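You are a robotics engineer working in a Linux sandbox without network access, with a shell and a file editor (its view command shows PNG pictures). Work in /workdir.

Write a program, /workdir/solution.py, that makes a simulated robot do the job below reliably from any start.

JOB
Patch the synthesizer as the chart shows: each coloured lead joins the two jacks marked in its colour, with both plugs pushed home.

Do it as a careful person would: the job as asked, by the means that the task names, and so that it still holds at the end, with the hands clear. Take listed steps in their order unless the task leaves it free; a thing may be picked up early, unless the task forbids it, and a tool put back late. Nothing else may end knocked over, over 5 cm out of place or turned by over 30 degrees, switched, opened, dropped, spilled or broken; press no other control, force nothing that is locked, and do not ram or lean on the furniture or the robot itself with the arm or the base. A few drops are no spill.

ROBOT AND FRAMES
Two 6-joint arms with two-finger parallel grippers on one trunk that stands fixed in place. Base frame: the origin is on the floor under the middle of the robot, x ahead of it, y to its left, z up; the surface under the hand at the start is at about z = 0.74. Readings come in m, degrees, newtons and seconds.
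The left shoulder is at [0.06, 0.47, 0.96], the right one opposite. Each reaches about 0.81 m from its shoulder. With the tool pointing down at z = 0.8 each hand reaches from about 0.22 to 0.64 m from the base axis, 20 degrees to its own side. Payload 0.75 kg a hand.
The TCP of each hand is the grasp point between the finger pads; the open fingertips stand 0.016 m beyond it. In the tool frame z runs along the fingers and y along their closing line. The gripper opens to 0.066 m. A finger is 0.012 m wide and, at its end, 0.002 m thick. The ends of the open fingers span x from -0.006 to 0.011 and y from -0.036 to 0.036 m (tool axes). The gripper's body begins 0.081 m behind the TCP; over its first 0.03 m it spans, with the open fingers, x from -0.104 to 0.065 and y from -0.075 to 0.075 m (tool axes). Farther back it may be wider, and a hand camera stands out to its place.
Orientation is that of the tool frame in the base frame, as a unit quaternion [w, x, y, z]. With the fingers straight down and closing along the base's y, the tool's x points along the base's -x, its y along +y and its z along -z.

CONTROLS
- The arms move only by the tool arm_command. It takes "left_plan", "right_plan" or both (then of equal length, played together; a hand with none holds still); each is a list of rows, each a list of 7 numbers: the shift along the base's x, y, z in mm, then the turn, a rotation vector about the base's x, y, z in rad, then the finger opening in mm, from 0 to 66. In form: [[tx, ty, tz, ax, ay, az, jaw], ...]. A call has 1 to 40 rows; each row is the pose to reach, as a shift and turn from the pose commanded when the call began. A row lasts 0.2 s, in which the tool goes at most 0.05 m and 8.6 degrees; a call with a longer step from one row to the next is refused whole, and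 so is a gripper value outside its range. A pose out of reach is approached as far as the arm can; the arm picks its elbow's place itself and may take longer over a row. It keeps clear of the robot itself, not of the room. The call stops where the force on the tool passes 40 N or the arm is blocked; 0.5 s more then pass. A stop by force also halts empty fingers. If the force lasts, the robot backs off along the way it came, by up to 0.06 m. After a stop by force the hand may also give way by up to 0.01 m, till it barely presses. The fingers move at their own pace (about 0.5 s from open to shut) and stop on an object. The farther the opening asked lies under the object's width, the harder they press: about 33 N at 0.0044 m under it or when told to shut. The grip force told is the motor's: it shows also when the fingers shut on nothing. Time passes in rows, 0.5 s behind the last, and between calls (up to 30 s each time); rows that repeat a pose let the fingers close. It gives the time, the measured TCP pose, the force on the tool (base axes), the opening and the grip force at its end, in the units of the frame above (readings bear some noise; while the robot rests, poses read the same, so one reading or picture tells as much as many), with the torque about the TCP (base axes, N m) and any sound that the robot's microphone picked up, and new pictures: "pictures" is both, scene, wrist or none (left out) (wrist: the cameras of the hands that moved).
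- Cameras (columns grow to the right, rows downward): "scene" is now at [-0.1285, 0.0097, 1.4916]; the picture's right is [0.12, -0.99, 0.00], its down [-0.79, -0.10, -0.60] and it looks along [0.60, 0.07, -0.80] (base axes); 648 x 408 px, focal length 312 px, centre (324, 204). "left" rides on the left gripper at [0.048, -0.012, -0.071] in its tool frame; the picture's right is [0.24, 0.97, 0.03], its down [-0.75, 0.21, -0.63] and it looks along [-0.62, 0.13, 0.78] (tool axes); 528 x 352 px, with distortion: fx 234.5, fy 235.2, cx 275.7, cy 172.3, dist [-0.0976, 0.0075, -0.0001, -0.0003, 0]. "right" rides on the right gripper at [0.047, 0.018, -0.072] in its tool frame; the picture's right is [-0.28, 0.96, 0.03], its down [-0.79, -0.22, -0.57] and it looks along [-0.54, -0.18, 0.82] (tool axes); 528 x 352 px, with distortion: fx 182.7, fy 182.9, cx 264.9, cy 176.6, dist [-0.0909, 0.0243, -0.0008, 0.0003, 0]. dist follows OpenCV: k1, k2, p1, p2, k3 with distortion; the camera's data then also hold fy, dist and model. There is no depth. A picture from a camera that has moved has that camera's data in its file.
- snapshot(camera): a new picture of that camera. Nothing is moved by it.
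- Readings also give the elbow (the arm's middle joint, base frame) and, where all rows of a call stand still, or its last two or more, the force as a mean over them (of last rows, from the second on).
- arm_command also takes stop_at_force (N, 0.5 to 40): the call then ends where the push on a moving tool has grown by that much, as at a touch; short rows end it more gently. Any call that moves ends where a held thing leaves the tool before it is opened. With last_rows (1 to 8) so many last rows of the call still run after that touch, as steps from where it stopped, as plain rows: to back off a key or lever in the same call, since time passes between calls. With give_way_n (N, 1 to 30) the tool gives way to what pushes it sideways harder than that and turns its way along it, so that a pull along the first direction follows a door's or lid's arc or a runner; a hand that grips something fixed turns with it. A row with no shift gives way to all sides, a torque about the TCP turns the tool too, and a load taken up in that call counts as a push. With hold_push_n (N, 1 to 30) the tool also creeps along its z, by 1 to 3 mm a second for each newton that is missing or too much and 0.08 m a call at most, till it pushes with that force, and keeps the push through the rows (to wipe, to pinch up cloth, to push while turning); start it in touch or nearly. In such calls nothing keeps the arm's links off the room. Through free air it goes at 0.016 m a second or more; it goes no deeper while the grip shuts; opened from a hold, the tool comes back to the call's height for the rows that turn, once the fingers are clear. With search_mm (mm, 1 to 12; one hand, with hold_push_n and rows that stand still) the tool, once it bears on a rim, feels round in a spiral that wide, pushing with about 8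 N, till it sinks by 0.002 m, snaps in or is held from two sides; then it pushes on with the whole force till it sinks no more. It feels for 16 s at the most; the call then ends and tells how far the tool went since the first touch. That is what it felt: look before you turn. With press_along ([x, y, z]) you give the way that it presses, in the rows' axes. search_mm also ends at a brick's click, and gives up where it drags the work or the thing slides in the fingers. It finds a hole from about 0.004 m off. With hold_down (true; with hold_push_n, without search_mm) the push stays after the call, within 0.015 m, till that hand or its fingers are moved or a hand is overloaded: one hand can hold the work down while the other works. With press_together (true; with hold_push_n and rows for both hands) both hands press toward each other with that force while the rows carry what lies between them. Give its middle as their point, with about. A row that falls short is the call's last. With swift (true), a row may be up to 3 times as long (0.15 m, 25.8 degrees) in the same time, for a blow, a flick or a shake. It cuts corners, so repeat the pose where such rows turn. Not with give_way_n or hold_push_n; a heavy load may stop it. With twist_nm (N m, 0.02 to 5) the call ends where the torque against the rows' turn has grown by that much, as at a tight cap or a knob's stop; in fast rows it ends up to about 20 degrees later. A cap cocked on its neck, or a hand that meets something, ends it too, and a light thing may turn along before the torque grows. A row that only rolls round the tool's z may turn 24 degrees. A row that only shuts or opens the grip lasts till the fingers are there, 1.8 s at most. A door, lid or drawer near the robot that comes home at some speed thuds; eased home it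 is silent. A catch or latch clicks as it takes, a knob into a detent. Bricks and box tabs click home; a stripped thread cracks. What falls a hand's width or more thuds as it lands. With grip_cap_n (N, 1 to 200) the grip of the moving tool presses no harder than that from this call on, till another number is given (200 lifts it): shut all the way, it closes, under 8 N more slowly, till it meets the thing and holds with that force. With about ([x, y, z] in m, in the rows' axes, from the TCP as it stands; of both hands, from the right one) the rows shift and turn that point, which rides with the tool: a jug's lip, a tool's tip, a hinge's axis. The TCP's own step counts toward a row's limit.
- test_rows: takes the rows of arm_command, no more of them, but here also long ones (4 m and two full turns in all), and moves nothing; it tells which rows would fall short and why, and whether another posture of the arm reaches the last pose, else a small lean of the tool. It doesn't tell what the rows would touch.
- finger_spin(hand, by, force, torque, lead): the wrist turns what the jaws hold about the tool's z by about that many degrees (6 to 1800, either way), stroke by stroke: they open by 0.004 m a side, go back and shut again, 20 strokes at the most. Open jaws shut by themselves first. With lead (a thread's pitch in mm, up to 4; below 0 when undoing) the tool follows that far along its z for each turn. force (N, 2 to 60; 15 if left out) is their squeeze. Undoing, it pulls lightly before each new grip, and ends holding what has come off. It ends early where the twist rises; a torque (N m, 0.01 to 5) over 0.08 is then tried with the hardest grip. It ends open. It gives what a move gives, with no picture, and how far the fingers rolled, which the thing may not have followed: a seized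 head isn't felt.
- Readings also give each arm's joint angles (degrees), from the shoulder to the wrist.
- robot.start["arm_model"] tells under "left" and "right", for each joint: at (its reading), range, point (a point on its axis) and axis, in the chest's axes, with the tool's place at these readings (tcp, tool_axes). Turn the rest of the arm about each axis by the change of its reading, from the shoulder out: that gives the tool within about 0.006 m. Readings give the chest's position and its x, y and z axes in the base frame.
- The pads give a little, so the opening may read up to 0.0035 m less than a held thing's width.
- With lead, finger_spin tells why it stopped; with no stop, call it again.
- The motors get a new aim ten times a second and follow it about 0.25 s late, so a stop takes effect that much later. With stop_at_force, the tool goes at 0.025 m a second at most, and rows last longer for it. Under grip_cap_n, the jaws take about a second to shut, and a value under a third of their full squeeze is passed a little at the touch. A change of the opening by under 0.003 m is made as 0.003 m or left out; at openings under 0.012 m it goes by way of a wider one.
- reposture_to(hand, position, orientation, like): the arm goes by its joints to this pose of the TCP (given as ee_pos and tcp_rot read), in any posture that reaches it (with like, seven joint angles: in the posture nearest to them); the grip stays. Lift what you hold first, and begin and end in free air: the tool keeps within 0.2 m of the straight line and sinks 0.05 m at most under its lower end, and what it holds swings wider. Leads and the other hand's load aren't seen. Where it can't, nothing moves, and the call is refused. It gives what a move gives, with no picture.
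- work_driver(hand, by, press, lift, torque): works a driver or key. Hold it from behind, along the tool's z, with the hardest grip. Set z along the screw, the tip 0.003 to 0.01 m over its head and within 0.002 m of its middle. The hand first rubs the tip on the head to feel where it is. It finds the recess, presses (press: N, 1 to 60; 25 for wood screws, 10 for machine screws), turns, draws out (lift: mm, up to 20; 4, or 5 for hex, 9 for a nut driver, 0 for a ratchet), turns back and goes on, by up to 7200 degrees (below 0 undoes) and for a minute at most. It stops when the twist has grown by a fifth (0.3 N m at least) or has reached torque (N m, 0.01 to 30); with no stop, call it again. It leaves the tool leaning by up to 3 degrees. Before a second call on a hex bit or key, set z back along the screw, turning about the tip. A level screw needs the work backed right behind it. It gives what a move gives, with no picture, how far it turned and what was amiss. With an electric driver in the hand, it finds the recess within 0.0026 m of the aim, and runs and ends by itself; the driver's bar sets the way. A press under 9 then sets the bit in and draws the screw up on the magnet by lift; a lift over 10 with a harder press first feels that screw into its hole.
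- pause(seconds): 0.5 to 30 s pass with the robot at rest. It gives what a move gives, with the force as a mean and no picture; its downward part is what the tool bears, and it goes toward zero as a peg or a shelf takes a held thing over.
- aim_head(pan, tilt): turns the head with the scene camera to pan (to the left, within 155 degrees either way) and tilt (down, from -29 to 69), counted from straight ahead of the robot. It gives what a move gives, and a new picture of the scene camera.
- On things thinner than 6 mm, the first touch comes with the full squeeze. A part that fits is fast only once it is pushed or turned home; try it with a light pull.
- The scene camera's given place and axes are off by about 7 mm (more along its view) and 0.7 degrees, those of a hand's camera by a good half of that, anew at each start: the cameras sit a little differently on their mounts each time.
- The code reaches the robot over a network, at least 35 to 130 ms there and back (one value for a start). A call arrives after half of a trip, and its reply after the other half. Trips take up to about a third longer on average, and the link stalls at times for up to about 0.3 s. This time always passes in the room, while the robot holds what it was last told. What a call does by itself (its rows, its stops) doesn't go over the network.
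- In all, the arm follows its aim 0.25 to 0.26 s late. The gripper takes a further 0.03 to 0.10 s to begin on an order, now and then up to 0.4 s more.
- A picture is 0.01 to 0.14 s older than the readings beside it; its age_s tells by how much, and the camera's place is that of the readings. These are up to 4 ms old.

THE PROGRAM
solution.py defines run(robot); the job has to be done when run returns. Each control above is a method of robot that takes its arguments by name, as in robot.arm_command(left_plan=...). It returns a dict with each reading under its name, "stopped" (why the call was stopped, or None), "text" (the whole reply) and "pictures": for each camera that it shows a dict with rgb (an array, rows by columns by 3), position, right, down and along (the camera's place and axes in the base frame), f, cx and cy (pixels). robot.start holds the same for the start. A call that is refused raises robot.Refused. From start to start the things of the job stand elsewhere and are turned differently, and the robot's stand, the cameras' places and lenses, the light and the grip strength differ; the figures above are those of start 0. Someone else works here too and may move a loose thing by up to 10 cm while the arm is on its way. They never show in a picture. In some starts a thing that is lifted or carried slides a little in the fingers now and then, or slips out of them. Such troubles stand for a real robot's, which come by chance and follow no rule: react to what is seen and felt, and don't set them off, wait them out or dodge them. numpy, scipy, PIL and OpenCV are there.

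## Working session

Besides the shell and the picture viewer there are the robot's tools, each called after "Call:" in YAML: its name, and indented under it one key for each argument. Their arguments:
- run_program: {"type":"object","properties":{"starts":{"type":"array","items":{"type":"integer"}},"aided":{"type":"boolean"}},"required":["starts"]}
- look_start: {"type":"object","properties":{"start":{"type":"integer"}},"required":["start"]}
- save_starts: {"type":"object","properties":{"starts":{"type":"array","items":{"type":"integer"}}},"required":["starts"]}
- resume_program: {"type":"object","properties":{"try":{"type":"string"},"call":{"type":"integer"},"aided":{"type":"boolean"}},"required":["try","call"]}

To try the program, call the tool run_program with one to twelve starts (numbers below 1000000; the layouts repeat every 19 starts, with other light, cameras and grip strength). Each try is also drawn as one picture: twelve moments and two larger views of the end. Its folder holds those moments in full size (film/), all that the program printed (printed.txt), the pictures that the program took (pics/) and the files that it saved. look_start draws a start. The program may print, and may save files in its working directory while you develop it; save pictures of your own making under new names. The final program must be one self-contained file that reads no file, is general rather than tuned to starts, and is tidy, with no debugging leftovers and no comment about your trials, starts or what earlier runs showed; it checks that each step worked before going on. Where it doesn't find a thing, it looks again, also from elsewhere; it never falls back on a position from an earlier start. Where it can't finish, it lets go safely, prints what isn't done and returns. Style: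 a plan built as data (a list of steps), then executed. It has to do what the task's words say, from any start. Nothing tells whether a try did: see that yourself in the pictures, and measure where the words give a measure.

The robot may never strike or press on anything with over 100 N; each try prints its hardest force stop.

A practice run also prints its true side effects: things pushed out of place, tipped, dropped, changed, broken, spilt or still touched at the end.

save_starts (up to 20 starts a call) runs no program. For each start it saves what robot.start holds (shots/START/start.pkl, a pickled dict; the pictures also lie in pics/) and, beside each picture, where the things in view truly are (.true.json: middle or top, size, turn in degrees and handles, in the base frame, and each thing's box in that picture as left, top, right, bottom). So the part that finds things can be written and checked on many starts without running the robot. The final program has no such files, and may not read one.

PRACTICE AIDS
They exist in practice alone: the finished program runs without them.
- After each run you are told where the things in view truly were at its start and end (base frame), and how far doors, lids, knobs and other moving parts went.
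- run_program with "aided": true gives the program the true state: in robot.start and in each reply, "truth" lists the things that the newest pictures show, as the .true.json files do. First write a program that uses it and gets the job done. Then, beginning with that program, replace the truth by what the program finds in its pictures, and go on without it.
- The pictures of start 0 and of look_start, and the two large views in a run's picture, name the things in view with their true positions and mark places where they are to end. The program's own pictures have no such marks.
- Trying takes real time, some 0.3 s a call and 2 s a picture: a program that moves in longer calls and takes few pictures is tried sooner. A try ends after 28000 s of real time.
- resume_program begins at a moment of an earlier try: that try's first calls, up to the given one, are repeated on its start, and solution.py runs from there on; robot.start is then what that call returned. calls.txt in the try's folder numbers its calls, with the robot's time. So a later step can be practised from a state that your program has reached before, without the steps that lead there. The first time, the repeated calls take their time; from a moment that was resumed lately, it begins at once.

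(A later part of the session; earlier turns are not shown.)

```bash
cd /workdir && cat src/hand.py src/plan.py
```

```text
# ---------------------------------------------------------------------------------------------- from hand to hand

PIN_SLANT = 1.25
PIVOT = -0.008 * UP    # the point about which a plug turns between the fingertips
BLOOM = 1.02           # so much larger a plug looks between the dark fingers


def upright(values):
    """Plug poses from place, lean about x and y, and the heading of the hand that holds it."""
    return pose(turn(values[..., 3:6] * LEVEL) @ leaning(values[..., 5], 0), values[..., :3])


def rolled(plug, angle):
    return plug @ pose(about(Z, -angle))


def dangling(arm, place):
    """A plug that hangs straight down, for an arm that comes to it from its shoulder."""
    return pose(leaning(bearing(place - arm.kin.shoulder), 0), place)


def holding(arm, plug):
    """Joint angles that bring the held plug to a pose."""
    return arm.kin.solve(plug @ inverse(arm.held))


def droop(room, plug):
    """How plainly the cable leaves a plug away from the hand on its x side, from -1 to 1."""
    pull = -UP if room.anchor is None else unit(unit((room.jacks[room.anchor] - plug[..., :3, 3]) * LEVEL) * 0.5 - UP)
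    return -dot(pull, plug[..., :3, 0])


def ill_hung(room, catcher, plugs):
    """The cost of a lead's end hanging other than just clear of the panel, where it might fall off the table or is hard to catch."""
    ends = hanging(plugs, room.size)[:, -2]
    local = apply(inverse(room.panel), ends)
    return (excess(-local[:, 0], 0.04, 0.04) + excess(-ends[:, 0], -0.38, 0.04) + ((local[:, 2] - 0.12) / 0.02) ** 2
            + excess(length(ends - catcher.kin.shoulder), 0.69, 0.03))


def spare_cable(room, plug):
    return slack(room.tail(plug), room.tail(room.home(room.anchor)))


def see_plug(rig, arm, colour, shots, guesses, spread, slack, part=WHOLE):
    """Add a new shot to the earlier ones, and fit the plug to them all, from one guess after another until it is plain."""
    shots.insert(0, rig.shot(arm, colour, part))
    most, best = 0.46, None
    for guess in np.reshape(guesses, (-1, 4, 4)):
        plug, scores = find_plug(shots, guess, spread, slack)
        score = scores[0] + 0.2 * max(scores[1:], default=0)
        if score > most:
            most, best = score + 0.04, plug
        if score > 0.75:
            break
    if best is None:
        raise Trouble("the %s hand does not see the %s plug" % (arm.hand, colour))
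    return best


def plan_take(rig, arm, plug, hold, slant):
    """How an arm best takes a plug that is in the air: the plug's pose rolled to suit, and the slant."""
    def cost(v):
        near, far = (arm.kin.solve(grasp(rolled(plug, v[:, 0]), hold, v[:, 1], short)) for short in (0, 0.05))
        return (crowding(rig, {arm: near}, {arm: hold.jaw}) + arm.kin.strain(far) + ((v[:, 1] - slant) / hold.freedom) ** 2
                + 0.3 * length(far - arm.q) + (v[:, 0] / 0.3) ** 2)

    roll, slant = feasible(rig, cost, [0, slant], [0.6, 0.7 * hold.freedom], 200, 5)
    return rolled(plug, roll), slant


def side_view(rig, arm, plug, hold, slant, short, fixed=None, aside=0.6):
    """Joint angles from which an arm sees a plug from another side than it will take it from."""
    shares = np.array([-1, -0.75, -0.5, 0.5, 0.75, 1])
    postures = arm.kin.solve(grasp(rolled(plug, shares * aside), hold, slant, short))
    liking = 2.4 * np.abs(shares) + rig.retries * DICE.random(6)
    return postures[np.argmin(crowding(rig, {arm: postures}, wary=0.01, fixed=fixed) - liking)]


def take(rig, arm, hold, slant, plug):
    rig.go(arm, grasp(plug, hold, slant, 0.015), grasp(plug, hold, slant), speed=0.04)
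    close_on(rig, arm, hold, plug, plug[:3, 0], 0.00058 + 0.00015 * rig.retries if hold is READY else 1.0)


def plan_meeting(rig, giver, hold, slant):
    """Where a hand takes a plug over: the plug's pose as the giver holds it, as the taker will, and the slant."""
    room, taker = rig.room, rig.other(giver)

    def cost(v):
        given = upright(v)
        taken = rolled(given, v[:, 6] - v[:, 5])
        postures = {giver: holding(giver, given), taker: taker.kin.solve(grasp(taken, hold, v[:, 7]))}
        total = (crowding(rig, postures, {giver: 1000 * giver.hold.width + 10, taker: hold.jaw})
                 + sum(taker.kin.strain(taker.kin.solve(grasp(taken, hold, v[:, 7], short))) for short in (-0.012, 0.06))
                 + giver.kin.strain(holding(giver, given @ pose(position=[0.04, 0, 0]))) + ((v[:, 7] - slant) / hold.freedom) ** 2
                 + excess(-droop(room, given), -0.1, 0.1) + excess(np.cos(v[:, 6] - v[:, 5]), -0.3, 0.15))
        if hold is READY:
            total += (excess(-droop(room, taken), -0.15, 0.1) + excess(-np.cos(v[:, 6] - v[:, 5]), 0.8, 0.2)
                      + length(v[:, 3:5] if room.anchor is None else (v[:, 3:5] - [0.16 * taker.side, 0.37]) / 0.15) ** 2)
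        return total + (ill_hung(room, giver if hold is READY else taker, given) if room.anchor is None
                        else excess(spare_cable(room, given), 0.06, 0.03) + (length(v[:, :3] - place) / 0.08) ** 2)

    place = meeting_place(room, taker.side)
    leans = [(0, 0.2)] if hold is READY else [(0, 0.3), (0, 1.2), (0.8 * giver.side, 0.5)]
    values = feasible(rig, cost, [[*place, *lean, -giver.side * a, giver.side * (2.1 - a), slant] for lean in leans for a in (0.6, 1.4)],
                      [0.05, 0.06, 0.03, 0.2, 0.2, 0.4, 0.4, hold.freedom], 800, 14)
    return upright(values), rolled(upright(values), values[6] - values[5]), values[7]


def see_own(rig, arm, colour, guess, spread):
    """The pose in the tool's frame of a plug between the fingers, or None. A white one takes on any colour there."""
    view = rig.look(arm).at(arm.mount)
    if colour == "white":
        core = sample(view.rgb, view.project(apply(guess, np.outer(np.linspace(-0.034, -0.002, 10), UP)))).astype(np.float32)
        view.rgb = view.rgb * (110 / arm.tint.gain / (1 + core[np.argsort(core.sum(axis=1))[5:]].mean(axis=0)))
    plug, scores = find_plug([Shot(view, arm.tint, colour, rig.room.size * BLOOM, OWN, KNOWN)], guess, spread)
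    return plug if scores[0] > 0.25 else None


def see_held(rig, arm, colour, doubt=0.002):
    """Where a hand sees its own plug, which is unsure by `doubt` along the plug, and how far it has slid (None: not seen)."""
    held = see_own(rig, arm, colour, centred(arm.held, arm.hold), [0.002, 0.015, 0.002, 0.001, doubt])
    if held is None:
        return arm.held, None
    sight, change = unit(held[:3, 3] - arm.mount[:3, 3]), apply(held, PIVOT) - apply(arm.held, PIVOT)
    weights = held[:3, :3] * [1, 1, 0.002 / doubt]
    back = dot(sight @ weights, change @ weights) / (1.5 + length(sight @ weights) ** 2)
    return shifted(held, -sight * back), abs(np.cross(sight, change)[1])


def see_slant(rig, arm, colour, doubt):
    """A hand's own camera cannot tell how its plug slants, but the other hand's can."""
    guess = arm.tool @ arm.held
    plug, scores = find_plug([rig.shot(rig.other(arm), colour, FRONT_ONLY)], guess, [doubt, 0.003, 0.003, 0.003, 0.003])
    if scores[0] > 0.45:
        arm.held = arm.held @ pose(about(Y, np.arcsin(dot(plug[:3, 2], guess[:3, 0]))), PIVOT) @ pose(position=-PIVOT)
    arm.held, slid = see_held(rig, arm, colour, 0.025 * doubt)
    station = apply(inverse(arm.held), UP * READY.depth)[2]
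    if not ((slid is not None or scores[0] > 0.45) and 0.1 < arm.held[0, 2] < 0.68 and abs(station - READY.station) < 0.007):
        arm.hold = BY_BODY


def meeting_place(room, side):
    return [0.4, 0.1 * side, 1.2] if room.anchor is None else room.jacks[room.anchor] + [-0.16, 0, 0.15]


def show_plug(rig, arm, colour):
    """Hold a plug that may have turned in the fingers before the other hand's camera."""
    helper = rig.other(arm)
    beside = pose(position=[-0.01, -0.04 * np.sign(helper.mount[1, 3]) * bool(helper.hold), 0])

    def postures(v):
        tool = grasp(rolled(upright(v), v[..., 6] - v[..., 5]), BY_PIN, v[..., 7], 0.055) @ beside
        return {arm: holding(arm, upright(v)), helper: helper.kin.solve(tool)}

    def cost(v):
        return (crowding(rig, postures(v), wary=0.01) + (np.cos(v[:, 6] - v[:, 5]) / 0.3 + 1) ** 2
                + ((v[:, 7] - PIN_SLANT) / 0.3) ** 2 + 5 * dot(v[:, 3:5], v[:, 3:5]))

    helper.jaw = 0.0 if helper.hold else WIDE
    travel(rig, postures(feasible(rig, cost, [*meeting_place(rig.room, 0), 0, 0, -arm.side, arm.side, PIN_SLANT],
                                  [0.05, 0.06, 0.03, 0.2, 0.2, 0.4, 0.4, 0.2], 600, 12)), 0.15)
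    see_slant(rig, arm, colour, 0.25)


def hand_over(rig, giver, colour, hold, slant):
    """Pass the plug that one hand holds to the other hand. That hand looks until two of its views agree."""
    taker, pivot = rig.other(giver), UP * giver.hold.station
    given, taken, slant = plan_meeting(rig, giver, hold, slant)
    taker.jaw, shots, offering = hold.jaw + 16, [], holding(giver, given)
    travel(rig, {giver: offering, taker: side_view(rig, taker, taken, hold, slant, 0.07, offering)}, 0.15)
    rig.call("pause", seconds=0.5)
    guesses = given @ pose(about(Y, np.array([0, 0.4, -0.4, 0.8, -0.8, 1.2, -1.2, 1.6, -1.6])), pivot) @ pose(position=-pivot)
    plug = see_plug(rig, taker, colour, shots, guesses, [0.2, 0.07, 0.007, 0.007, 0.007], 0.0005, giver.hold.part)
    if dot(plug[:3, 2], given[:3, 2]) < np.cos(0.35):
        giver.held = centred(inverse(giver.tool) @ plug, giver.hold)
        raise Trouble("the %s plug has turned in the %s hand" % (colour, giver.hand))
    plug, slant = plan_take(rig, taker, pose(frame(plug[:3, 2], taken[:3, 0]), plug[:3, 3]), hold, slant)
    taker.jaw = hold.jaw
    for look in range(3):
        if look == 1:
            rig.move({taker: [side_view(rig, taker, plug, hold, slant, 0.03, aside=0.35)]}, 0.06)
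        else:
            rig.go(taker, *grasp(plug, hold, slant, np.array([0.05, 0.025])[bool(look):]))
        before, plug = plug, see_plug(rig, taker, colour, shots, plug, [0.1, 0.1, 0.004, 0.004, 0.004], 0.0005, giver.hold.part)
        del shots[1:]
        if length(plug[:3, 2] - before[:3, 2]) < 0.1 and length(plug[:3, 3] - before[:3, 3]) < 0.007:
            break
    take(rig, taker, hold, slant, plug)
    let_go(rig, giver, 1000 * giver.hold.width + 10)
    rig.go(giver, shifted(giver.tool, given[:3, 0] * 0.025))
    giver.jaw = WIDE if hold is READY else giver.jaw
    rig.go(giver, shifted(giver.tool, given[:3, 0] * 0.015))
    if hold is READY:
        see_slant(rig, taker, colour, 0.08)


def watch_swing(rig, arm, colour, plug):
    """A dangling plug's pose amid its swing, and how far it swings toward the hand and away."""
    seen, phases = [], []
    for _ in range(4):
        phases.append(rig.call("pause", seconds=0.65)["time"] * np.sqrt(9.81 / CABLE_LENGTH))
        seen.append(see_plug(rig, arm, colour, [], plug, [0.04, 0.06, 0.008, 0.008, 0.002], 0.001))
    terms = np.vstack([vector(1, np.cos(phases), np.sin(phases)), 0.1 * np.eye(3)[1:]])
    waves = np.linalg.lstsq(terms, np.vstack([apply(inverse(plug), np.array(seen)[:, :3, 3]), np.zeros((2, 3))]))[0]
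    return pose(frame(np.mean(seen, axis=0)[:3, 2], plug[:3, 0]), apply(plug, waves[0])), length(waves[1:, 0])


def hang_anew(rig, worker):
    """Let the lead dangle in another place."""
    helper = rig.other(worker)

    def cost(v):
        return (crowding(rig, {worker: holding(worker, upright(v))}, wary=0.02, fixed=parked(helper))
                + ill_hung(rig.room, helper, upright(v)) + excess(-droop(rig.room, upright(v)), -0.15, 0.1) + 4 * dot(v[:, 3:5], v[:, 3:5]))

    values = feasible(rig, cost, [*meeting_place(rig.room, 0), 0, 0.2, -0.8 * worker.side], [0.03, 0.04, 0.03, 0.2, 0.2, 0.4])
    travel(rig, {worker: holding(worker, upright(values)), helper: parked(helper)}, 0.15)


def catch_other_end(rig, worker, colour):
    """While the working hand holds one plug up, the other hand takes the dangling one by its pin."""
    helper, shots = rig.other(worker), []
    if rig.retries:
        hang_anew(rig, worker)
    plug, slant = plan_take(rig, helper, dangling(helper, hanging(worker.tool @ worker.held, rig.room.size)[-2]), BY_PIN, PIN_SLANT)
    helper.jaw = WIDE
    travel(rig, {helper: side_view(rig, helper, shifted(plug, UP * 0.07), BY_PIN, 0.9, 0.08)})
    crooks = pose(turn(0.6 * np.vstack([np.zeros(3), heading(np.arange(6))])), -UP * 0.05) @ pose(position=UP * 0.05)
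    plug = see_plug(rig, helper, colour, shots, plug @ crooks, [0.15, 0.15, 0.025, 0.025, 0.015], 0.004)
    for short in (0.05, 0.025):
        plug, slant = plan_take(rig, helper, plug, BY_PIN, PIN_SLANT)
        travel(rig, {helper: helper.kin.solve(grasp(plug, BY_PIN, slant, short))}, 0.1)
        plug = see_plug(rig, helper, colour, shots, plug, [0.15, 0.15, 0.008, 0.008, 0.006], 0.004)
    for _ in range(6):
        plug, swing = watch_swing(rig, helper, colour, plug)
        if swing < 0.004:
            break
    helper.jaw = BY_PIN.jaw
    take(rig, helper, BY_PIN, slant, shifted(plug, plug[:3, 0] * 0.0015))


def take_cable(rig, worker, colour):
    """While the working hand draws the cable out from the first plug, the other hand takes its middle."""
    room, helper = rig.room, rig.other(worker)
    foot = room.tail(room.home(room.anchor))[:3, 3]

    def middles(v):
        chord = room.tail(upright(v))[..., :3, 3] - foot
        return pose(frame(-chord, -heading(v[..., 6])), foot + 0.46 * chord + 0.04 * np.cross(unit(chord), np.cross(unit(chord), UP)))

    def cost(v):
        near, far = (helper.kin.solve(grasp(middles(v), BY_CABLE, v[:, 7], short)) for short in (-0.02, 0.07))
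        return (crowding(rig, {worker: holding(worker, upright(v)), helper: near}, {helper: BY_CABLE.jaw}, 0.03) + helper.kin.strain(far)
                + excess(spare_cable(room, upright(v)), 0.02, 0.01) + excess(-droop(room, upright(v)), -0.3, 0.15)
                + dot(v[:, 3:5], v[:, 3:5]) + ((v[:, 7] - PIN_SLANT) / BY_CABLE.freedom) ** 2 + ((v[:, 2] - foot[2] - 0.17) / 0.03) ** 2)

    values = feasible(rig, cost, [*(foot + [-0.15, 0, 0.17]), 0, 0.4, -0.8 * worker.side, 1.1 * worker.side, PIN_SLANT],
                      [0.05, 0.06, 0.03, 0.2, 0.2, 0.4, 0.4, 0.2], 600, 12)
    helper.jaw, middle, offering = WIDE, middles(values), holding(worker, upright(values))
    travel(rig, {worker: offering, helper: side_view(rig, helper, middle, BY_CABLE, values[7], 0.08, offering)}, 0.15)
    shot = rig.shot(helper, colour)
    points, plain = trace_cable(shot, apply(middle, np.outer(np.linspace(-0.025, 0.025, 11), UP)),
                                unit(np.cross(middle[:3, 2], middle[:3, 3] - shot.view.eye)))
    travel(rig, {helper: helper.kin.solve(grasp(middle, BY_CABLE, values[7], 0.07))}, 0.1)
    points, again = trace_cable(rig.shot(helper, colour), points, unit(points - shot.view.eye))
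    if min(plain, again) < 0.33:
        raise Trouble("the %s hand does not see the %s cable" % (helper.hand, colour))
    middle, slant = plan_take(rig, helper, pose(frame(points[-1] - points[0], middle[:3, 0]), points[5]), BY_CABLE, PIN_SLANT)
    helper.jaw = BY_CABLE.jaw
    rig.go(helper, grasp(middle, BY_CABLE, slant, 0.035), grasp(middle, BY_CABLE, slant))
    close_on(rig, helper, BY_CABLE, middle, middle[:3, 0])


# ---------------------------------------------------------------------------------------------- the plan

Step = namedtuple("Step", "colour jacks side")    # join these jacks with this lead, its loop lying toward `side`


def loop_points(jacks, sides):
    """Where on the panel the cable between two jacks comes down, if it is laid toward each of these headings."""
    first, second = JACKS[list(jacks)]
    angles = np.linspace(0.45, np.pi - 0.45, 30)[:, None]
    return (first + second) / 2 + np.cos(angles) * (second - first) / 2 + heading(sides)[:, None] * np.sin(angles) * 0.1


def make_plan(pairs):
    """The steps, in the order and with the sides at which the cables lie least across jacks that are still to be used."""
    def cover(earlier, later):
        gaps = length(loop_points(pairs[earlier], sides)[:, :, None] - JACKS[list(pairs[later])]).min(axis=1)
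        return np.exp(-gaps / 0.02).sum(axis=1)

    sides = np.pi + np.linspace(-0.9, 0.9, 7)    # toward the front, away from the knobs
    covers = {(a, b): cover(a, b) for a in pairs for b in pairs}
    plans = {frozenset(): (0.0, [])}
    for _ in pairs:
        longer = {}
        for done, (cost, plan) in plans.items():
            for colour in pairs.keys() - done:
                costs = sum(covers[colour, later] for later in pairs.keys() - done - {colour}) + 0.05 * (sides - np.pi) ** 2
                option = cost + costs.min(), plan + [Step(colour, pairs[colour], float(sides[costs.argmin()]))]
                longer[done | {colour}] = min(option, longer.get(done | {colour}, option))
        plans = longer
    return plans[frozenset(pairs)][1]


def assign(rig, step):
    """The arm that does a step's plugging, and its jacks: first the one toward the other arm."""
    def cost(arm):
        return sum(plan_seating(rig, arm, jack)[1] for jack in step.jacks) + arm.side * np.sin(step.side)

    worker = min(rig.arms, key=cost)
    return worker, sorted(step.jacks, key=lambda jack: rig.room.jacks[jack, 1] * worker.side)


def advance(rig, step, worker, jacks, failures):
    """The next action that a step needs, going by what the hands hold, and its arguments; None once it is done."""
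    helper, jacks = rig.other(worker), [jack for jack in jacks if jack not in rig.room.seated]
    if worker.hold is READY:
        aid = catch_other_end if len(jacks) == 2 else take_cable
        return (plug_in, worker, step.colour, jacks[0]) if helper.hold or failures[aid] > 3 else (aid, worker, step.colour)
    if helper.hold is BY_CABLE:
        return lay_cable, helper, bearing(rig.room.panel[:3, 0]) + step.side
    if not jacks:
        return None,
    if worker.hold and helper.hold:
        return let_go, worker, WIDE
    if helper.hold:
        return hand_over, helper, step.colour, READY, plan_seating(rig, worker, jacks[0])[0][1]
    if worker.hold:
        return hand_over, worker, step.colour, BY_PIN, PIN_SLANT
    return pick_up, step.colour, worker


def attempt(action, *arguments):
    """Do an action, and tell whether it worked."""
    try:
        action(*arguments)
    except Trouble as trouble:
        print("Trouble:", trouble)
        return False
    return True


def recover(rig):
    """After a trouble: note what the hands still hold, and take them back into free air."""
    for arm in rig.arms:
        if arm.hold and not arm.grips(arm.hold):
            attempt(let_go, rig, arm, 25)
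        attempt(drop_cable, rig, arm)
        if arm.tool[2, 3] < rig.room.panel[2, 3] + 0.1 or not arm.aim_known:
            attempt(withdraw, rig, arm, 2)
        attempt(rig.fix_aim, arm)


def empty_hands(rig):
    if all(arm.hold for arm in rig.arms):
        attempt(let_go, rig, min(rig.arms, key=lambda arm: arm.tool[2, 3]), WIDE)
    for arm in rig.arms:
        if arm.hold and not attempt(put_down, rig, arm):
            attempt(let_go, rig, arm, WIDE)
            recover(rig)


def carry_out(rig, step):
    """Work on a step until both its plugs are in, or too much has gone wrong."""
    rig.room.lead, failures, (worker, jacks) = step.colour, Counter(), assign(rig, step)
    while sum(failures.values()) < 16 and failures[pick_up] < 4:
        action, *arguments = advance(rig, step, worker, jacks, failures)
        if action is None:
            return
        rig.retries = failures[action]
        if not (attempt(action, rig, *arguments) and attempt(rig.check_holds)):
            failures[action] += 1
            recover(rig)
            if action is hand_over and failures[action] % 5 == 0:
                empty_hands(rig)
    empty_hands(rig)


def run(robot):
    rig, plan = Rig(robot), []
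    try:
        survey_room(rig)
        plan = make_plan(study_chart(rig))
    except Trouble as trouble:
        print("Not done: no lead is patched, as", trouble)
    for step in plan + plan:    # the second round takes up what the first had to leave
        carry_out(rig, step)
    if plan and not attempt(travel, rig, {arm: parked(arm) for arm in rig.arms}):
        recover(rig)
    for step in plan:
        if any(jack not in rig.room.seated or jack in rig.room.loose for jack in step.jacks):
            print("Not done: the %s lead is not home in both its jacks" % step.colour)
```

```bash
cd /workdir && cat src/seat.py src/plug.py
```

```text
# ---------------------------------------------------------------------------------------------- plugging in

DIPS = np.array([(0, 0, 0), (0, 0, 0), (2, 0, 0), (-2, 0, 0), (0, 1.8, 0), (0, -1.8, 0)]) / 1000    # ahead and left of the aim
FIRST_PUSH = 14.0    # N


def plan_seating(rig, arm, jack, held=None):
    """The heading and slant with which an arm best plugs into a jack, facing the other arm, and their cost."""
    room, wish = rig.room, -0.9 * arm.side + 0.5 * np.sin(2.1 * rig.room.tries[jack])

    def cost(v):
        home = room.home(jack, v[:, 0])
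        tool = grasp(home, READY, v[:, 1]) if held is None else home @ inverse(held)
        return (arm_crowding(room, arm, arm.kin.solve(tool), 22) + arm.kin.strain(arm.kin.solve(shifted(tool, UP * 0.1)))
                + ((v[:, 0] - wish) / 0.8) ** 2 + ((v[:, 1] - 0.4) / 0.15) ** 2)

    return minimise(cost, [bearing(room.jacks[jack] - arm.kin.shoulder), 0.4], [0.7, 0.12], 200, 5)


class Seating:
    """One plug's way into one jack."""

    def __init__(self, rig, arm, colour, jack):
        self.rig, self.arm, self.colour, self.pin = rig, arm, colour, PIN_LENGTH * rig.room.size
        self.forward = plan_seating(rig, arm, jack, arm.held)[0][0]
        self.tries = rig.room.tries[jack]
        self.home = rig.room.home(jack, self.forward)
        self.fix = pose()                    # turns the arm's own idea of a pose into the true one
        self.aim, self.steer = None, None    # joint aims with the tip at the jack's mouth, and their change as it shifts
        self.entry = None                    # the tool's pose as the tip came to the panel

    def over(self, height, aside=0.0):
        """The tool pose with the plug's tip this high over the jack."""
        return inverse(self.fix) @ shifted(self.home, UP * (self.pin + height) + aside) @ inverse(self.arm.held)

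    @property
    def tip(self):
        return apply(self.fix @ self.arm.tool @ self.arm.held, UP * self.pin) - self.home[:3, 3]

    def see_jacks(self):
        view = self.rig.look(self.arm)
        seen = sight_panel(view.at(self.fix @ view.place), self.rig.room.panel, self.rig.room.size, (0.005, 0.003))
        if seen:
            self.fix = seen[0].place @ inverse(view.place)
        return bool(seen)

    def cable_near(self):
        """Whether the newest picture shows a coloured cable over the jack's ring."""
        ring = apply(inverse(self.fix), self.home[:3, 3] + UP * 0.002 + heading(np.arange(40) * np.pi / 20) * 0.0075)
        rgb = sample(cv2.blur(self.arm.view.rgb, (3, 3)), self.arm.view.project(ring)) * self.arm.tint.gain
        return np.mean((length(chroma(rgb)) > 0.25) & (rgb.max(axis=1) > 35)) > 0.06

    def firm(self):
        """Where the plug is seen in the fingers; None if it has slid."""
        held, slid = see_held(self.rig, self.arm, self.colour)
        return held if (0.002 if slid is None else slid) < 0.0009 * (1 + self.tries) else None

    def brush(self, reach, height):
        """Push cables away from the jack with the plug's tip, in strokes to all sides."""
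        for way in heading(self.forward + np.arange(5) * 0.8 * np.pi):
            self.rig.go(self.arm, self.over(0.012), self.over(height), speed=0.04)
            self.rig.go(self.arm, self.over(height, way * reach), speed=0.025, free=False)
            self.rig.go(self.arm, self.over(0.012, way * reach))
        self.rig.go(self.arm, self.over(0.014), self.over(0.007), speed=0.04)

    def take_aim(self):
        """Come down over the jack and clear it. Work out how to steer the tip from there with the sticky waist at rest."""
        rig, arm, seen = self.rig, self.arm, False
        rig.go(arm, self.over(0.04))
        held = self.firm()
        if held is None:
            return False
        arm.held = held
        for height in (0.022, 0.008):
            rig.go(arm, self.over(height))
            seen |= self.see_jacks()
        if not seen:
            track_panel(rig)
            raise Trouble("the %s camera does not see the jacks" % arm.hand)
        for reach, anyway in ((0.014, False), (0.023, self.tries)):
            if anyway or self.cable_near():
                self.brush(reach, 0.0015 + 0.0005 * (self.tries % 3))
                if self.firm() is None:
                    return False
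        axes, pivots = arm.kin.axes(arm.q)
        slope = np.hstack([np.cross(axes, apply(arm.tool @ arm.held, UP * self.pin) - pivots), 0.02 * axes])
        self.steer = np.pad(np.linalg.pinv(slope[1:])[:3], ((0, 0), (1, 0)))
        self.aim = np.r_[arm.reading[0], arm.kin.solve(arm.aim)[1:]] - self.tip @ self.steer
        return True

    def stroke(self, aside, height):
        """Rise and come straight down to a height; tell what the tip missed that place by."""
        heights = np.r_[0.008, 0.02, np.linspace(0.02, height, 4 + (height < 0))]
        self.rig.command({self.arm: self.arm.kin.forward(self.aim + (aside + np.outer(heights, UP)) @ self.steer)})
        self.entry = shifted(self.arm.tool, -UP * self.tip[2])
        return self.tip - aside - UP * height

    def find_hole(self):
        """Dip the tip into the jack, after rehearsing the stroke in the air. Dragged, it would turn the plug in the fingers."""
        arm, self.rig.snapped = self.arm, False
        for attempt, aside in enumerate(DIPS @ about(Z, -self.forward)):
            for rehearsal in range(5):
                miss = self.stroke(aside, 0.006)
                self.aim -= miss @ self.steer * (0.5 if attempt + rehearsal else 0.9)
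                if length(miss * [1, 1, 0.4]) < 0.0007:
                    break
            self.stroke(aside, -0.002)
            for force in (6.0, 9.0, 12.0):
                self.press([force] * 2)
                if self.tip[2] < -0.006:
                    self.press([FIRST_PUSH] * 2)
                    return self.tip[2] < -0.0105
            if self.firm() is None:
                break
            sight = apply(arm.tool @ arm.held, UP * self.pin) - arm.view.eye
            error = sight / sight[2] * np.clip(self.tip[2] + 0.0005, -0.002, 0.003) * 0.8 / (1 + attempt) ** 2
            arm.held, self.aim = shifted(arm.held, -error @ arm.tool[:3, :3]), self.aim + error @ self.steer
        return False

    def press(self, newtons, rocking=0.0):
        """Push down with these forces, one a row, while rocking the plug about the jack."""
        place = apply(inverse(self.fix), self.home[:3, 3])
        leans = rocking * heading(np.arange(len(newtons)) * 0.8) * np.hanning(len(newtons))[:, None] ** 0.3
        tool = shifted(self.entry, UP * (self.tip[2] - 0.002 * (newtons[-1] > 0 > self.tip[2] + 0.003)))
        path = self.arm.kin.solve(pose(turn(leans), place) @ shifted(tool, -place))
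        self.rig.play({self.arm: path}, np.outer(newtons, self.arm.kin.torques(path[0], place, -UP)))

    def push_home(self, extra):
        """Push harder while the plug does not go on, until it is heard to snap in. Over the last stretch, where a
        cable may be caught under its body, push only by `extra` (N) harder."""
        force, most, stalls, gone = FIRST_PUSH, np.inf, 0, np.inf
        for _ in range(16):
            left = self.tip[2] + self.pin
            if self.rig.snapped or stalls > (3 if force < most else 0) or left < -0.008 or length(self.tip[:2]) > 0.007:
                break
            most = min(most, force + extra) if left < 0.006 else most
            if gone < 0.002:
                spare = 32 - max(force + 2, length(np.array(self.rig.reply[self.arm.hand + "_force"])))
                stalls += (spare < 5 or force == most) and gone < 0.0007
                force = min(force + min(4, spare), most)
            self.press([force] * (10 if stalls else 2), 0.015 * min(stalls, 2))
            gone = left - self.tip[2] - self.pin
        self.press(np.linspace(force, 0, 5)[1:])
        return self.rig.snapped

    def see_standing(self):
        """The pose, by the arm's own idea, of the plug that stands in the jack between the fingers, or None."""
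        guess = inverse(self.fix @ self.arm.tool) @ shifted(self.home, UP * 0.003)
        plug = see_own(self.rig, self.arm, self.colour, guess, [0.003, 0.003, 0.0007, 0.001, 0.006])
        return None if plug is None else self.arm.tool @ plug

    def pull_out(self):
        """Take the plug anew where it stands and rock it out of the jack; the fingers may slip off on the way."""
        rig, arm, slant = self.rig, self.arm, np.arcsin(self.arm.held[0, 2])
        for _ in range(3):
            plug = self.see_standing()
            if plug is not None:
                let_go(rig, arm, 23)
                rig.go(arm, grasp(shifted(plug, -UP * 0.001), READY, slant), free=False)
                close_on(rig, arm, READY, plug, UP)
            tool, self.entry = arm.tool, shifted(arm.tool, -UP * self.tip[2])
            for force in np.arange(10, 29, 3):
                if self.tip[2] < -0.012 and arm.grips(READY):
                    self.press([-force] * 8, 0.02)
            if arm.grips(READY):
                rig.go(arm, self.over(0.02), free=False)
            if arm.grips(READY):
                return True
            let_go(rig, arm, 23)
            rig.go(arm, shifted(tool, UP * 0.01), free=False)
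        return False


def drop_cable(rig, helper):
    if helper.hold is BY_CABLE:
        let_go(rig, helper, BY_CABLE.jaw)
        withdraw(rig, helper, 2)


def lay_cable(rig, helper, side):
    """Take the cable's middle toward `side` and let it fall there, clear of the free jacks."""
    worker, spread = rig.other(helper), np.repeat([0.5, 0.03], 3)
    tool = pose(helper.tool[:3, :3], rig.room.jacks[rig.room.ends].mean(axis=0) + 0.11 * heading(side) + UP * 0.075)

    def cost(v):
        q = helper.kin.solve(nudged(tool, v))
        return crowding(rig, {helper: q}, {helper: BY_CABLE.jaw}, 0.01, parked(worker)) + length(v / spread) ** 2 + length(q - helper.q) ** 2

    here = np.r_[0, 0, 0, helper.tool[:3, 3] - tool[:3, 3]]
    travel(rig, {helper: helper.kin.solve(nudged(tool, feasible(rig, cost, [here, 0 * here], spread, 300))), worker: parked(worker)})
    drop_cable(rig, helper)


def plug_in(rig, arm, colour, jack):
    """Put the held plug into a jack and push it until it snaps home."""
    room, helper, seating = rig.room, rig.other(arm), Seating(rig, arm, colour, jack)
    highs = arm.kin.solve(np.array([seating.over(0.09), seating.over(0.07)]))
    high = highs[np.argmin(arm.kin.strain(highs) + [0, 2])]
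    travel(rig, {arm: high, helper: plan_waiting(rig, helper, seating.home, high) if helper.hold else parked(helper)}, 0.15)
    entered = seating.take_aim() and seating.find_hole()
    snapped = entered and seating.push_home(4 + seating.tries ** 2)
    if not entered or (not snapped and seating.tries < 6 and seating.pull_out()):
        room.tries[jack] += 1
        rig.go(arm, seating.over(0.06))
        drop_cable(rig, helper)
        show_plug(rig, arm, colour)
        if seating.tries % 3 == 1:
            arm.hold = BY_BODY    # which has it gripped afresh
        raise Trouble("the %s plug does not %s" % (colour, "go home" if entered else "find its jack"))
    let_go(rig, arm, 23)
    room.seated[jack] = colour
    if not snapped:
        room.loose.add(jack)
    rig.go(arm, shifted(arm.tool, UP * 0.02))
    withdraw(rig, arm, 2 if helper.hold else 4)


def plan_waiting(rig, helper, home, high):
    """Joint angles in which the other hand keeps the lead's second plug, or its middle, while a plug goes home."""
    room, low = rig.room, holding(rig.other(helper), home)
    if helper.hold is BY_CABLE:
        place = (home[:3, 3] + room.jacks[room.anchor]) / 2 + [-0.03, 0.09 * helper.side, 0.11]
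        lean, play, wary = [0.6 * helper.side, 0.2], 0.6, 0.015
    else:
        place = home[:3, 3] + [-0.13, 0.09 * helper.side, 0.16]
        lean, play, wary = [-0.1 * helper.side, 0.5], 0.25, 0.03

    def cost(v):
        q = holding(helper, upright(v))
        return (crowding(rig, {helper: q}, wary=wary, fixed=low) + 0.5 * crowding(rig, {helper: q}, wary=wary, fixed=high)
                + excess(-droop(room, upright(v)), -0.2, 0.15) + (length(v[:, :3] - place) / 0.04) ** 2 + (length(v[:, 3:5] - lean) / play) ** 2)

    return holding(helper, upright(feasible(rig, cost, [[*place, *lean, -helper.side * a] for a in (0.6, 1.3)],
                                            [0.05, 0.05, 0.03, 0.3, 0.3, 0.4], 400, 10)))


# A plug's frame has its origin in the body's front face and z toward the tip; nominal measures.
PIN_LENGTH, PIN_RADIUS, BODY_LENGTH, BODY_RADIUS, TAIL_LENGTH = 0.028, 0.003, 0.0255, 0.00665, 0.0365
CABLE_RADIUS, CABLE_LENGTH = 0.0021, 0.308
BODY_MIDDLE = np.array([0.0, 0.0, -BODY_LENGTH / 2])
LYING = np.array([0.02, 0.15, 0.001, 0.003, 0.003])    # doubt about a plug that lies flat with its x upward
SIDE, FRONT, REAR = 0, 1, -1
# What shows of a plug, told by the stretch that is left out. OWN is a hand's view of the plug whose body it holds.
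WHOLE, BODY_ONLY, OWN, FRONT_ONLY, ENDS_ONLY = (0, 0), (0.013, 1), (0.001, 1), (-1, -0.007), (-0.022, -0.003)


def contour_marks():
    """Places on a plug's outline: (along the axis, radius, kind, sine of the angle round it, is coloured)."""
    marks = [(s, BODY_RADIUS, SIDE, 1, 1) for s in np.linspace(0.002 - BODY_LENGTH, -0.002, 8)]
    marks += [(-BODY_LENGTH - s, 0.00425 - 0.13 * s, SIDE, 1, 1) for s in (0.005, 0.007, 0.009)]
    marks += [(0, BODY_RADIUS, FRONT, sine, 1) for sine in (0.1, 0.3, 0.62, 0.72, 0.82)]
    marks += [(-BODY_LENGTH, BODY_RADIUS, REAR, sine, 1) for sine in (0.76, 0.84)]
    marks += [(s, PIN_RADIUS, SIDE, 1, 0) for s in np.linspace(0.009, PIN_LENGTH - 0.003, 6)]
    marks += [(PIN_LENGTH, 0.0018, FRONT, sine, 0) for sine in (0.15, 0.45)]
    return np.vstack([marks, np.array(marks) * [1, 1, 1, -1, 1]])


MARKS = contour_marks()
COLOURED, TIP = MARKS[:, 4] > 0, MARKS[:, 0] == PIN_LENGTH
STRETCH = np.where(MARKS[:, 2] == SIDE, MARKS[:, 3], 0) + 3 * COLOURED    # the two sides and the ends, of pin and body
PINCHED = np.abs(MARKS[:, 0] + 0.01) < 0.009                         # hidden by the fingers that hold the body
SHADED = 0.8 * ((MARKS[:, 0] == 0) & (np.abs(MARKS[:, 3]) > 0.5))    # the front face may be too dark to show its colour


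def outline(eye, points, axes, size, marks):
    """For plugs seen from `eye`: the marks' places and their outward directions across the line of sight."""
    along, radius, kind, sine = marks[:, 0] * size, marks[:, 1] * size, marks[:, 2], marks[:, 3]
    to_eye = eye - points
    height = np.sum(to_eye * axes, axis=1, keepdims=True)
    near = to_eye - height * axes
    distance = np.maximum(np.linalg.norm(near, axis=1, keepdims=True), 0.01)
    near = near / distance
    near_rim = (kind * (along - height) > 0) | ((along == 0) & (np.abs(sine) < 0.5))
    cosine = np.where(kind == SIDE, radius / distance, np.sqrt(1 - sine ** 2) * np.where(near_rim, 1, -1))
    sine = np.sign(sine) * np.sqrt(1 - cosine ** 2)
    near, across, axes = near[:, None], np.cross(axes, near)[:, None], axes[:, None]
    radial = cosine[..., None] * near + sine[..., None] * across
    places = points[:, None] + along[:, None] * axes + radius[:, None] * radial
    sight = places - eye
    rim = unit(np.sum(sight * radial, -1, keepdims=True) * axes - np.sum(sight * axes, -1, keepdims=True) * radial)
    rim *= np.sign(np.sum(rim * axes, -1, keepdims=True)) * kind[:, None]
    return places, np.where((kind == SIDE)[:, None], radial, rim)


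def varied(plug, changes):
    """Places and axes of a plug after (tilt to x, tilt to y, shift x, y, z) in its own frame, about its body."""
    tilt = length(changes[:, :2])[:, None]
    axes = np.hstack([changes[:, :2] * np.sinc(tilt / np.pi), np.cos(tilt)]) @ plug[:3, :3].T
    return apply(plug, changes[:, 2:] + BODY_MIDDLE) - axes * BODY_MIDDLE[2], axes


def varied_pose(plug, change):
    points, axes = varied(plug, change[None])
    return pose(frame(axes[0], plug[:3, 0]), points[0])


class Shot:
    """A view made ready for finding the plugs of one colour by the part of them that shows."""

    def __init__(self, view, tint, colour, size, part=WHOLE, favour=1):
        self.view, self.tint, self.size, self.colour, self.part = view, tint, size, colour, part
        self.by_edges = colour == "white" and favour > 1 and part is not OWN    # in the air, white takes on the tint of the room
        self.plain = self.shows(MARKS[:, 0]) & ~(PINCHED & (part is OWN))
        self.image = cv2.GaussianBlur(view.rgb.astype(np.float32), (0, 0), 0.7)
        self.like = tint.likeness(self.image, colour, favour)
        self.layers = np.dstack([np.sqrt(self.image + 10), self.like])
        down, right = np.gradient(self.layers[..., :3], axis=(0, 1))
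        energy = dot(right, right) + dot(down, down)
        self.grain = (np.dstack([dot(right, right) - dot(down, down), 2 * dot(right, down)])
                      / (0.7 * energy + 0.5 * cv2.GaussianBlur(energy, (0, 0), 1.5) + 0.05)[..., None])

    def shows(self, stations):
        return (stations <= self.part[0]) | (stations >= self.part[1])

    def scores(self, points, axes):
        """From 0 to 1: how much of each plug's outline is an edge, with the lead's colour inside the body."""
        def core(*stations):
            stations = np.array(stations)[self.shows(np.array(stations)), None] * self.size
            return sample(self.like, self.view.project(points[:, None] + stations * axes[:, None])).mean(axis=1)

        some = np.nonzero(self.shows(MARKS[:, 0]))[0][1::2]
        places, outward = outline(self.view.eye, points, axes, self.size, MARKS[some])
        step = np.maximum(0.0016, 1.2 * length(points - self.view.eye) / self.view.f[0])[:, None, None]
        inner, outer = (sample(self.layers, self.view.project(places + way * step * outward)) for way in (-1, 1))
        contrast = np.sum((inner[..., :3] - outer[..., :3]) ** 2, axis=-1)
        contrast = contrast / (contrast + 0.7)
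        border = contrast if self.colour == "white" else 0.25 * contrast + 0.75 * (1 - outer[..., 3])
        body = (np.maximum(inner[..., 3], SHADED[some]) * border)[:, COLOURED[some]].mean(axis=1)
        body = (0.75 * body + 0.25) * core(-0.033, -0.028, -0.02, -0.012, -0.005)
        if not self.shows(PIN_LENGTH):
            return body
        pin = 0.5 * contrast[:, ~(COLOURED | TIP)[some]].mean(axis=1) + 0.5 * contrast[:, TIP[some]].mean(axis=1)
        bare = 1 - 0.3 * core(0.012, 0.018, 0.024) * (self.colour != "white")
        return body * bare * (1 + (pin - 0.8) * (0.8 if self.part is FRONT_ONLY else 0.2))

    def edginess(self, places, outward):
        """From -1 to 1: how exactly an edge runs through each place, across its outward direction."""
        pixels = self.view.project(places)
        right, down = np.moveaxis(unit(self.view.project(places + 0.001 * outward) - pixels), -1, 0)
        return dot(sample(self.grain, pixels), np.stack([right ** 2 - down ** 2, 2 * right * down], -1))

    def crispness(self, points, axes):
        """How exactly edges run along all stretches of each outline; about 0.45 at most by chance."""
        some = self.plain & (COLOURED | self.shows(PIN_LENGTH))
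        along = self.edginess(*outline(self.view.eye, points, axes, self.size, MARKS[some]))
        stretches = [along[:, STRETCH[some] == stretch].mean(axis=1) for stretch in set(STRETCH[some])]
        return np.mean(stretches, axis=0) - 0.3 * np.std(stretches, axis=0)

    def merits(self, points, axes, strict=False):
        """Scores and crispness in one figure."""
        scores, crispness = self.scores(points, axes), self.crispness(points, axes)
        if self.by_edges:
            return 0.25 * scores + 0.9 * crispness
        return scores * (1 + (crispness - 0.45) * (1.5 if strict or self.colour == "white" else 0.6))

    def trust(self, plug):
        """From 0 to 1: how surely the plug is there, by its colour or by its edges."""
        points, axes = plug[None, :3, 3], plug[None, :3, 2]
        return max(self.scores(points, axes)[0] * (0.45 if self.by_edges else 1), 2 * self.crispness(points, axes)[0] - 0.55)

    def edges(self, plug, reach):
        """Edges near the outline: places, outward directions, how far out each lies, a pixel's size there, trust."""
        places, outward = (a[0] for a in outline(self.view.eye, plug[None, :3, 3], plug[None, :3, 2], self.size, MARKS))
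        pixels = self.view.project(places)
        normals = self.view.project(places + 0.001 * outward) - pixels
        scale = 0.001 / (np.linalg.norm(normals, axis=1) + 1e-6)
        offsets = np.arange(-14, 15) * 0.5
        lines = sample(np.dstack([self.image, self.like]), pixels[:, None] + offsets[:, None] * unit(normals)[:, None])
        slope = np.linalg.norm(lines[:, 5:-3, :3] - lines[:, 3:-5, :3], axis=-1)
        inner = np.maximum(lines[:, :-8, 3], SHADED[:, None])
        outer = lines[:, 8:, 3] * (0.3 if self.colour == "white" else 0.9)
        fitting = np.where(COLOURED[:, None], 1 if self.by_edges else inner * (1 - outer), 0.5)
        peaks = (slope > np.roll(slope, 1, axis=1)) & (slope >= np.roll(slope, -1, axis=1))
        merit = peaks * fitting * slope ** 2 / (slope ** 2 + 100) * np.exp(-0.5 * (offsets[4:-4] / reach) ** 2)
        rows, best = np.arange(len(MARKS)), 1 + np.argmax(merit[:, 1:-1], axis=1)
        found = offsets[4 + best] + 0.5 * vertex(slope[rows, best - 1], slope[rows, best], slope[rows, best + 1])
        seen = self.view.inside(pixels, 5) & (self.view.depth(places) > 0.02) & self.plain
        return places, outward, found * scale, scale, merit[rows, best] * seen


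def search_plug(shots, guess, spread):
    """The change to a guessed plug pose that best matches the shots; `spread` is the guess's doubt."""
    def merit(changes):
        return np.mean([shot.merits(*varied(guess, changes)) for shot in shots], axis=0) - 0.008 * length(changes / spread) ** 2

    eye, effort = apply(inverse(guess), shots[0].view.eye), 4 if shots[0].by_edges else 1
    changes = DICE.normal(size=(effort * (5000 if max(spread / [30, 30, 1, 1, 1]) > 0.01 else 1200), 5)) * spread * 1.3
    merits, step = merit(changes), np.minimum(spread, [0.15, 0.15, 0.002, 0.002, 0.002])
    for count, shrink in zip(effort * np.array([40, 30, 20, 14, 10, 6, 3, 2]), np.geomspace(0.8, 0.15, 8)):
        moves = DICE.normal(size=(count, effort * 320 // count, 5)) * step * shrink
        changes = changes[np.argsort(-merits)[:count], None]
        moves[..., 2:] += unit(changes[..., 2:] - eye) * DICE.normal(size=moves[..., :1].shape) * min(spread[2:]) * shrink * 1.5
        moves[:, 0] = 0
        merits = merit((changes + moves).reshape(-1, 5)).reshape(count, -1)
        changes, merits = (changes + moves)[np.arange(count), merits.argmax(axis=1)], merits.max(axis=1)
    return changes[np.argmax(merits)]


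def refine_plug(shots, guess, spread, change, slack=0.001):
    """Fit the outline to the edges. All shots but the first may be out of place by `slack`."""
    doubt = np.r_[spread, np.tile([0.25, slack, slack, slack], len(shots))]
    doubt[6:9] = 1e-6
    values = np.r_[change, np.zeros(4 * len(shots))]
    plug, shifts = varied_pose(guess, change), DICE.normal(size=(600, 3)) * 1.5
    for first, shot in zip(range(10, len(values), 4), shots[1:]):
        merit = shot.merits(plug[:3, 3] + shifts * slack, np.tile(plug[:3, 2], (len(shifts), 1))) - 0.015 * dot(shifts, shifts)
        values[first:first + 3] = shifts[np.argmax(merit)] * slack
    for reach in (3.0, 3.0, 2.0, 2.0, 1.3, 1.0, 1.0)[3 * shots[0].by_edges:]:
        plug = varied_pose(guess, values[:5])
        axis = plug[:3, 2]
        spins = np.cross(axis, varied(guess, values[:5] + 1e-4 * np.eye(5)[:2])[1]) / 1e-4
        firmness, pull = np.diag(doubt ** -2.0), -values / doubt ** 2
        for first, shot in zip(range(5, len(values), 4), shots):
            shown = shifted(plug, values[first + 1:first + 4])
            places, outward, miss, scale, trust = shot.edges(shown, reach)
            slope = np.zeros((len(MARKS), len(values)))
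            slope[:, :2], slope[:, 2:5] = np.cross(places - apply(shown, BODY_MIDDLE), outward) @ spins.T, outward @ guess[:3, :3]
            slope[:, first], slope[:, first + 1:first + 4] = scale * COLOURED, outward
            miss = miss - values[first] * slope[:, first]
            trust = trust * (COLOURED | TIP | (reach < 1.5) | (shot.part in (FRONT_ONLY, ENDS_ONLY)))
            weight = trust / (0.4 * scale) ** 2 / (1 + (miss / scale / (0.5 * reach)) ** 2)
            firmness, pull = firmness + slope.T * weight @ slope, pull + slope.T * weight @ miss
        values = values + np.linalg.solve(firmness, pull)
    return varied_pose(guess, values[:5])


def find_plug(shots, guess, spread, slack=0.001):
    """The pose of the plug near a guess, and how well each shot shows it."""
    spread = np.asarray(spread, float)
    plug = refine_plug(shots, guess, spread, search_plug(shots[:1] if slack > 0.002 else shots, guess, spread), slack)
    return plug, [shot.trust(plug) for shot in shots]


def trace_cable(shot, points, way):
    """Shift, tilt and bend a row of points along `way` until the shot shows the cable there."""
    modes, spread = np.linspace(-1, 1, len(points))[:, None] ** np.arange(3)[:, None, None] * way, [0.028, 0.008, 0.003]

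    def cost(v):
        places = points + np.tensordot(v, modes, 1)
        across = unit(np.cross(np.gradient(places, axis=1), places - shot.view.eye))
        edges = np.array([shot.edginess(places + side * CABLE_RADIUS * across, across).mean(axis=1) for side in (-1, 1)])
        core = sample(shot.like, shot.view.project(places)).mean(axis=1)
        crispness = (edges.min(axis=0) + edges.mean(axis=0)) / 2
        return 0.015 * length(v / spread) ** 2 - crispness - (core - crispness) * (0.2 if shot.by_edges else 0.6)

    values, least = minimise(cost, np.zeros(3), spread, 12000, 10)
    return points + np.tensordot(values, modes, 1), -least
```

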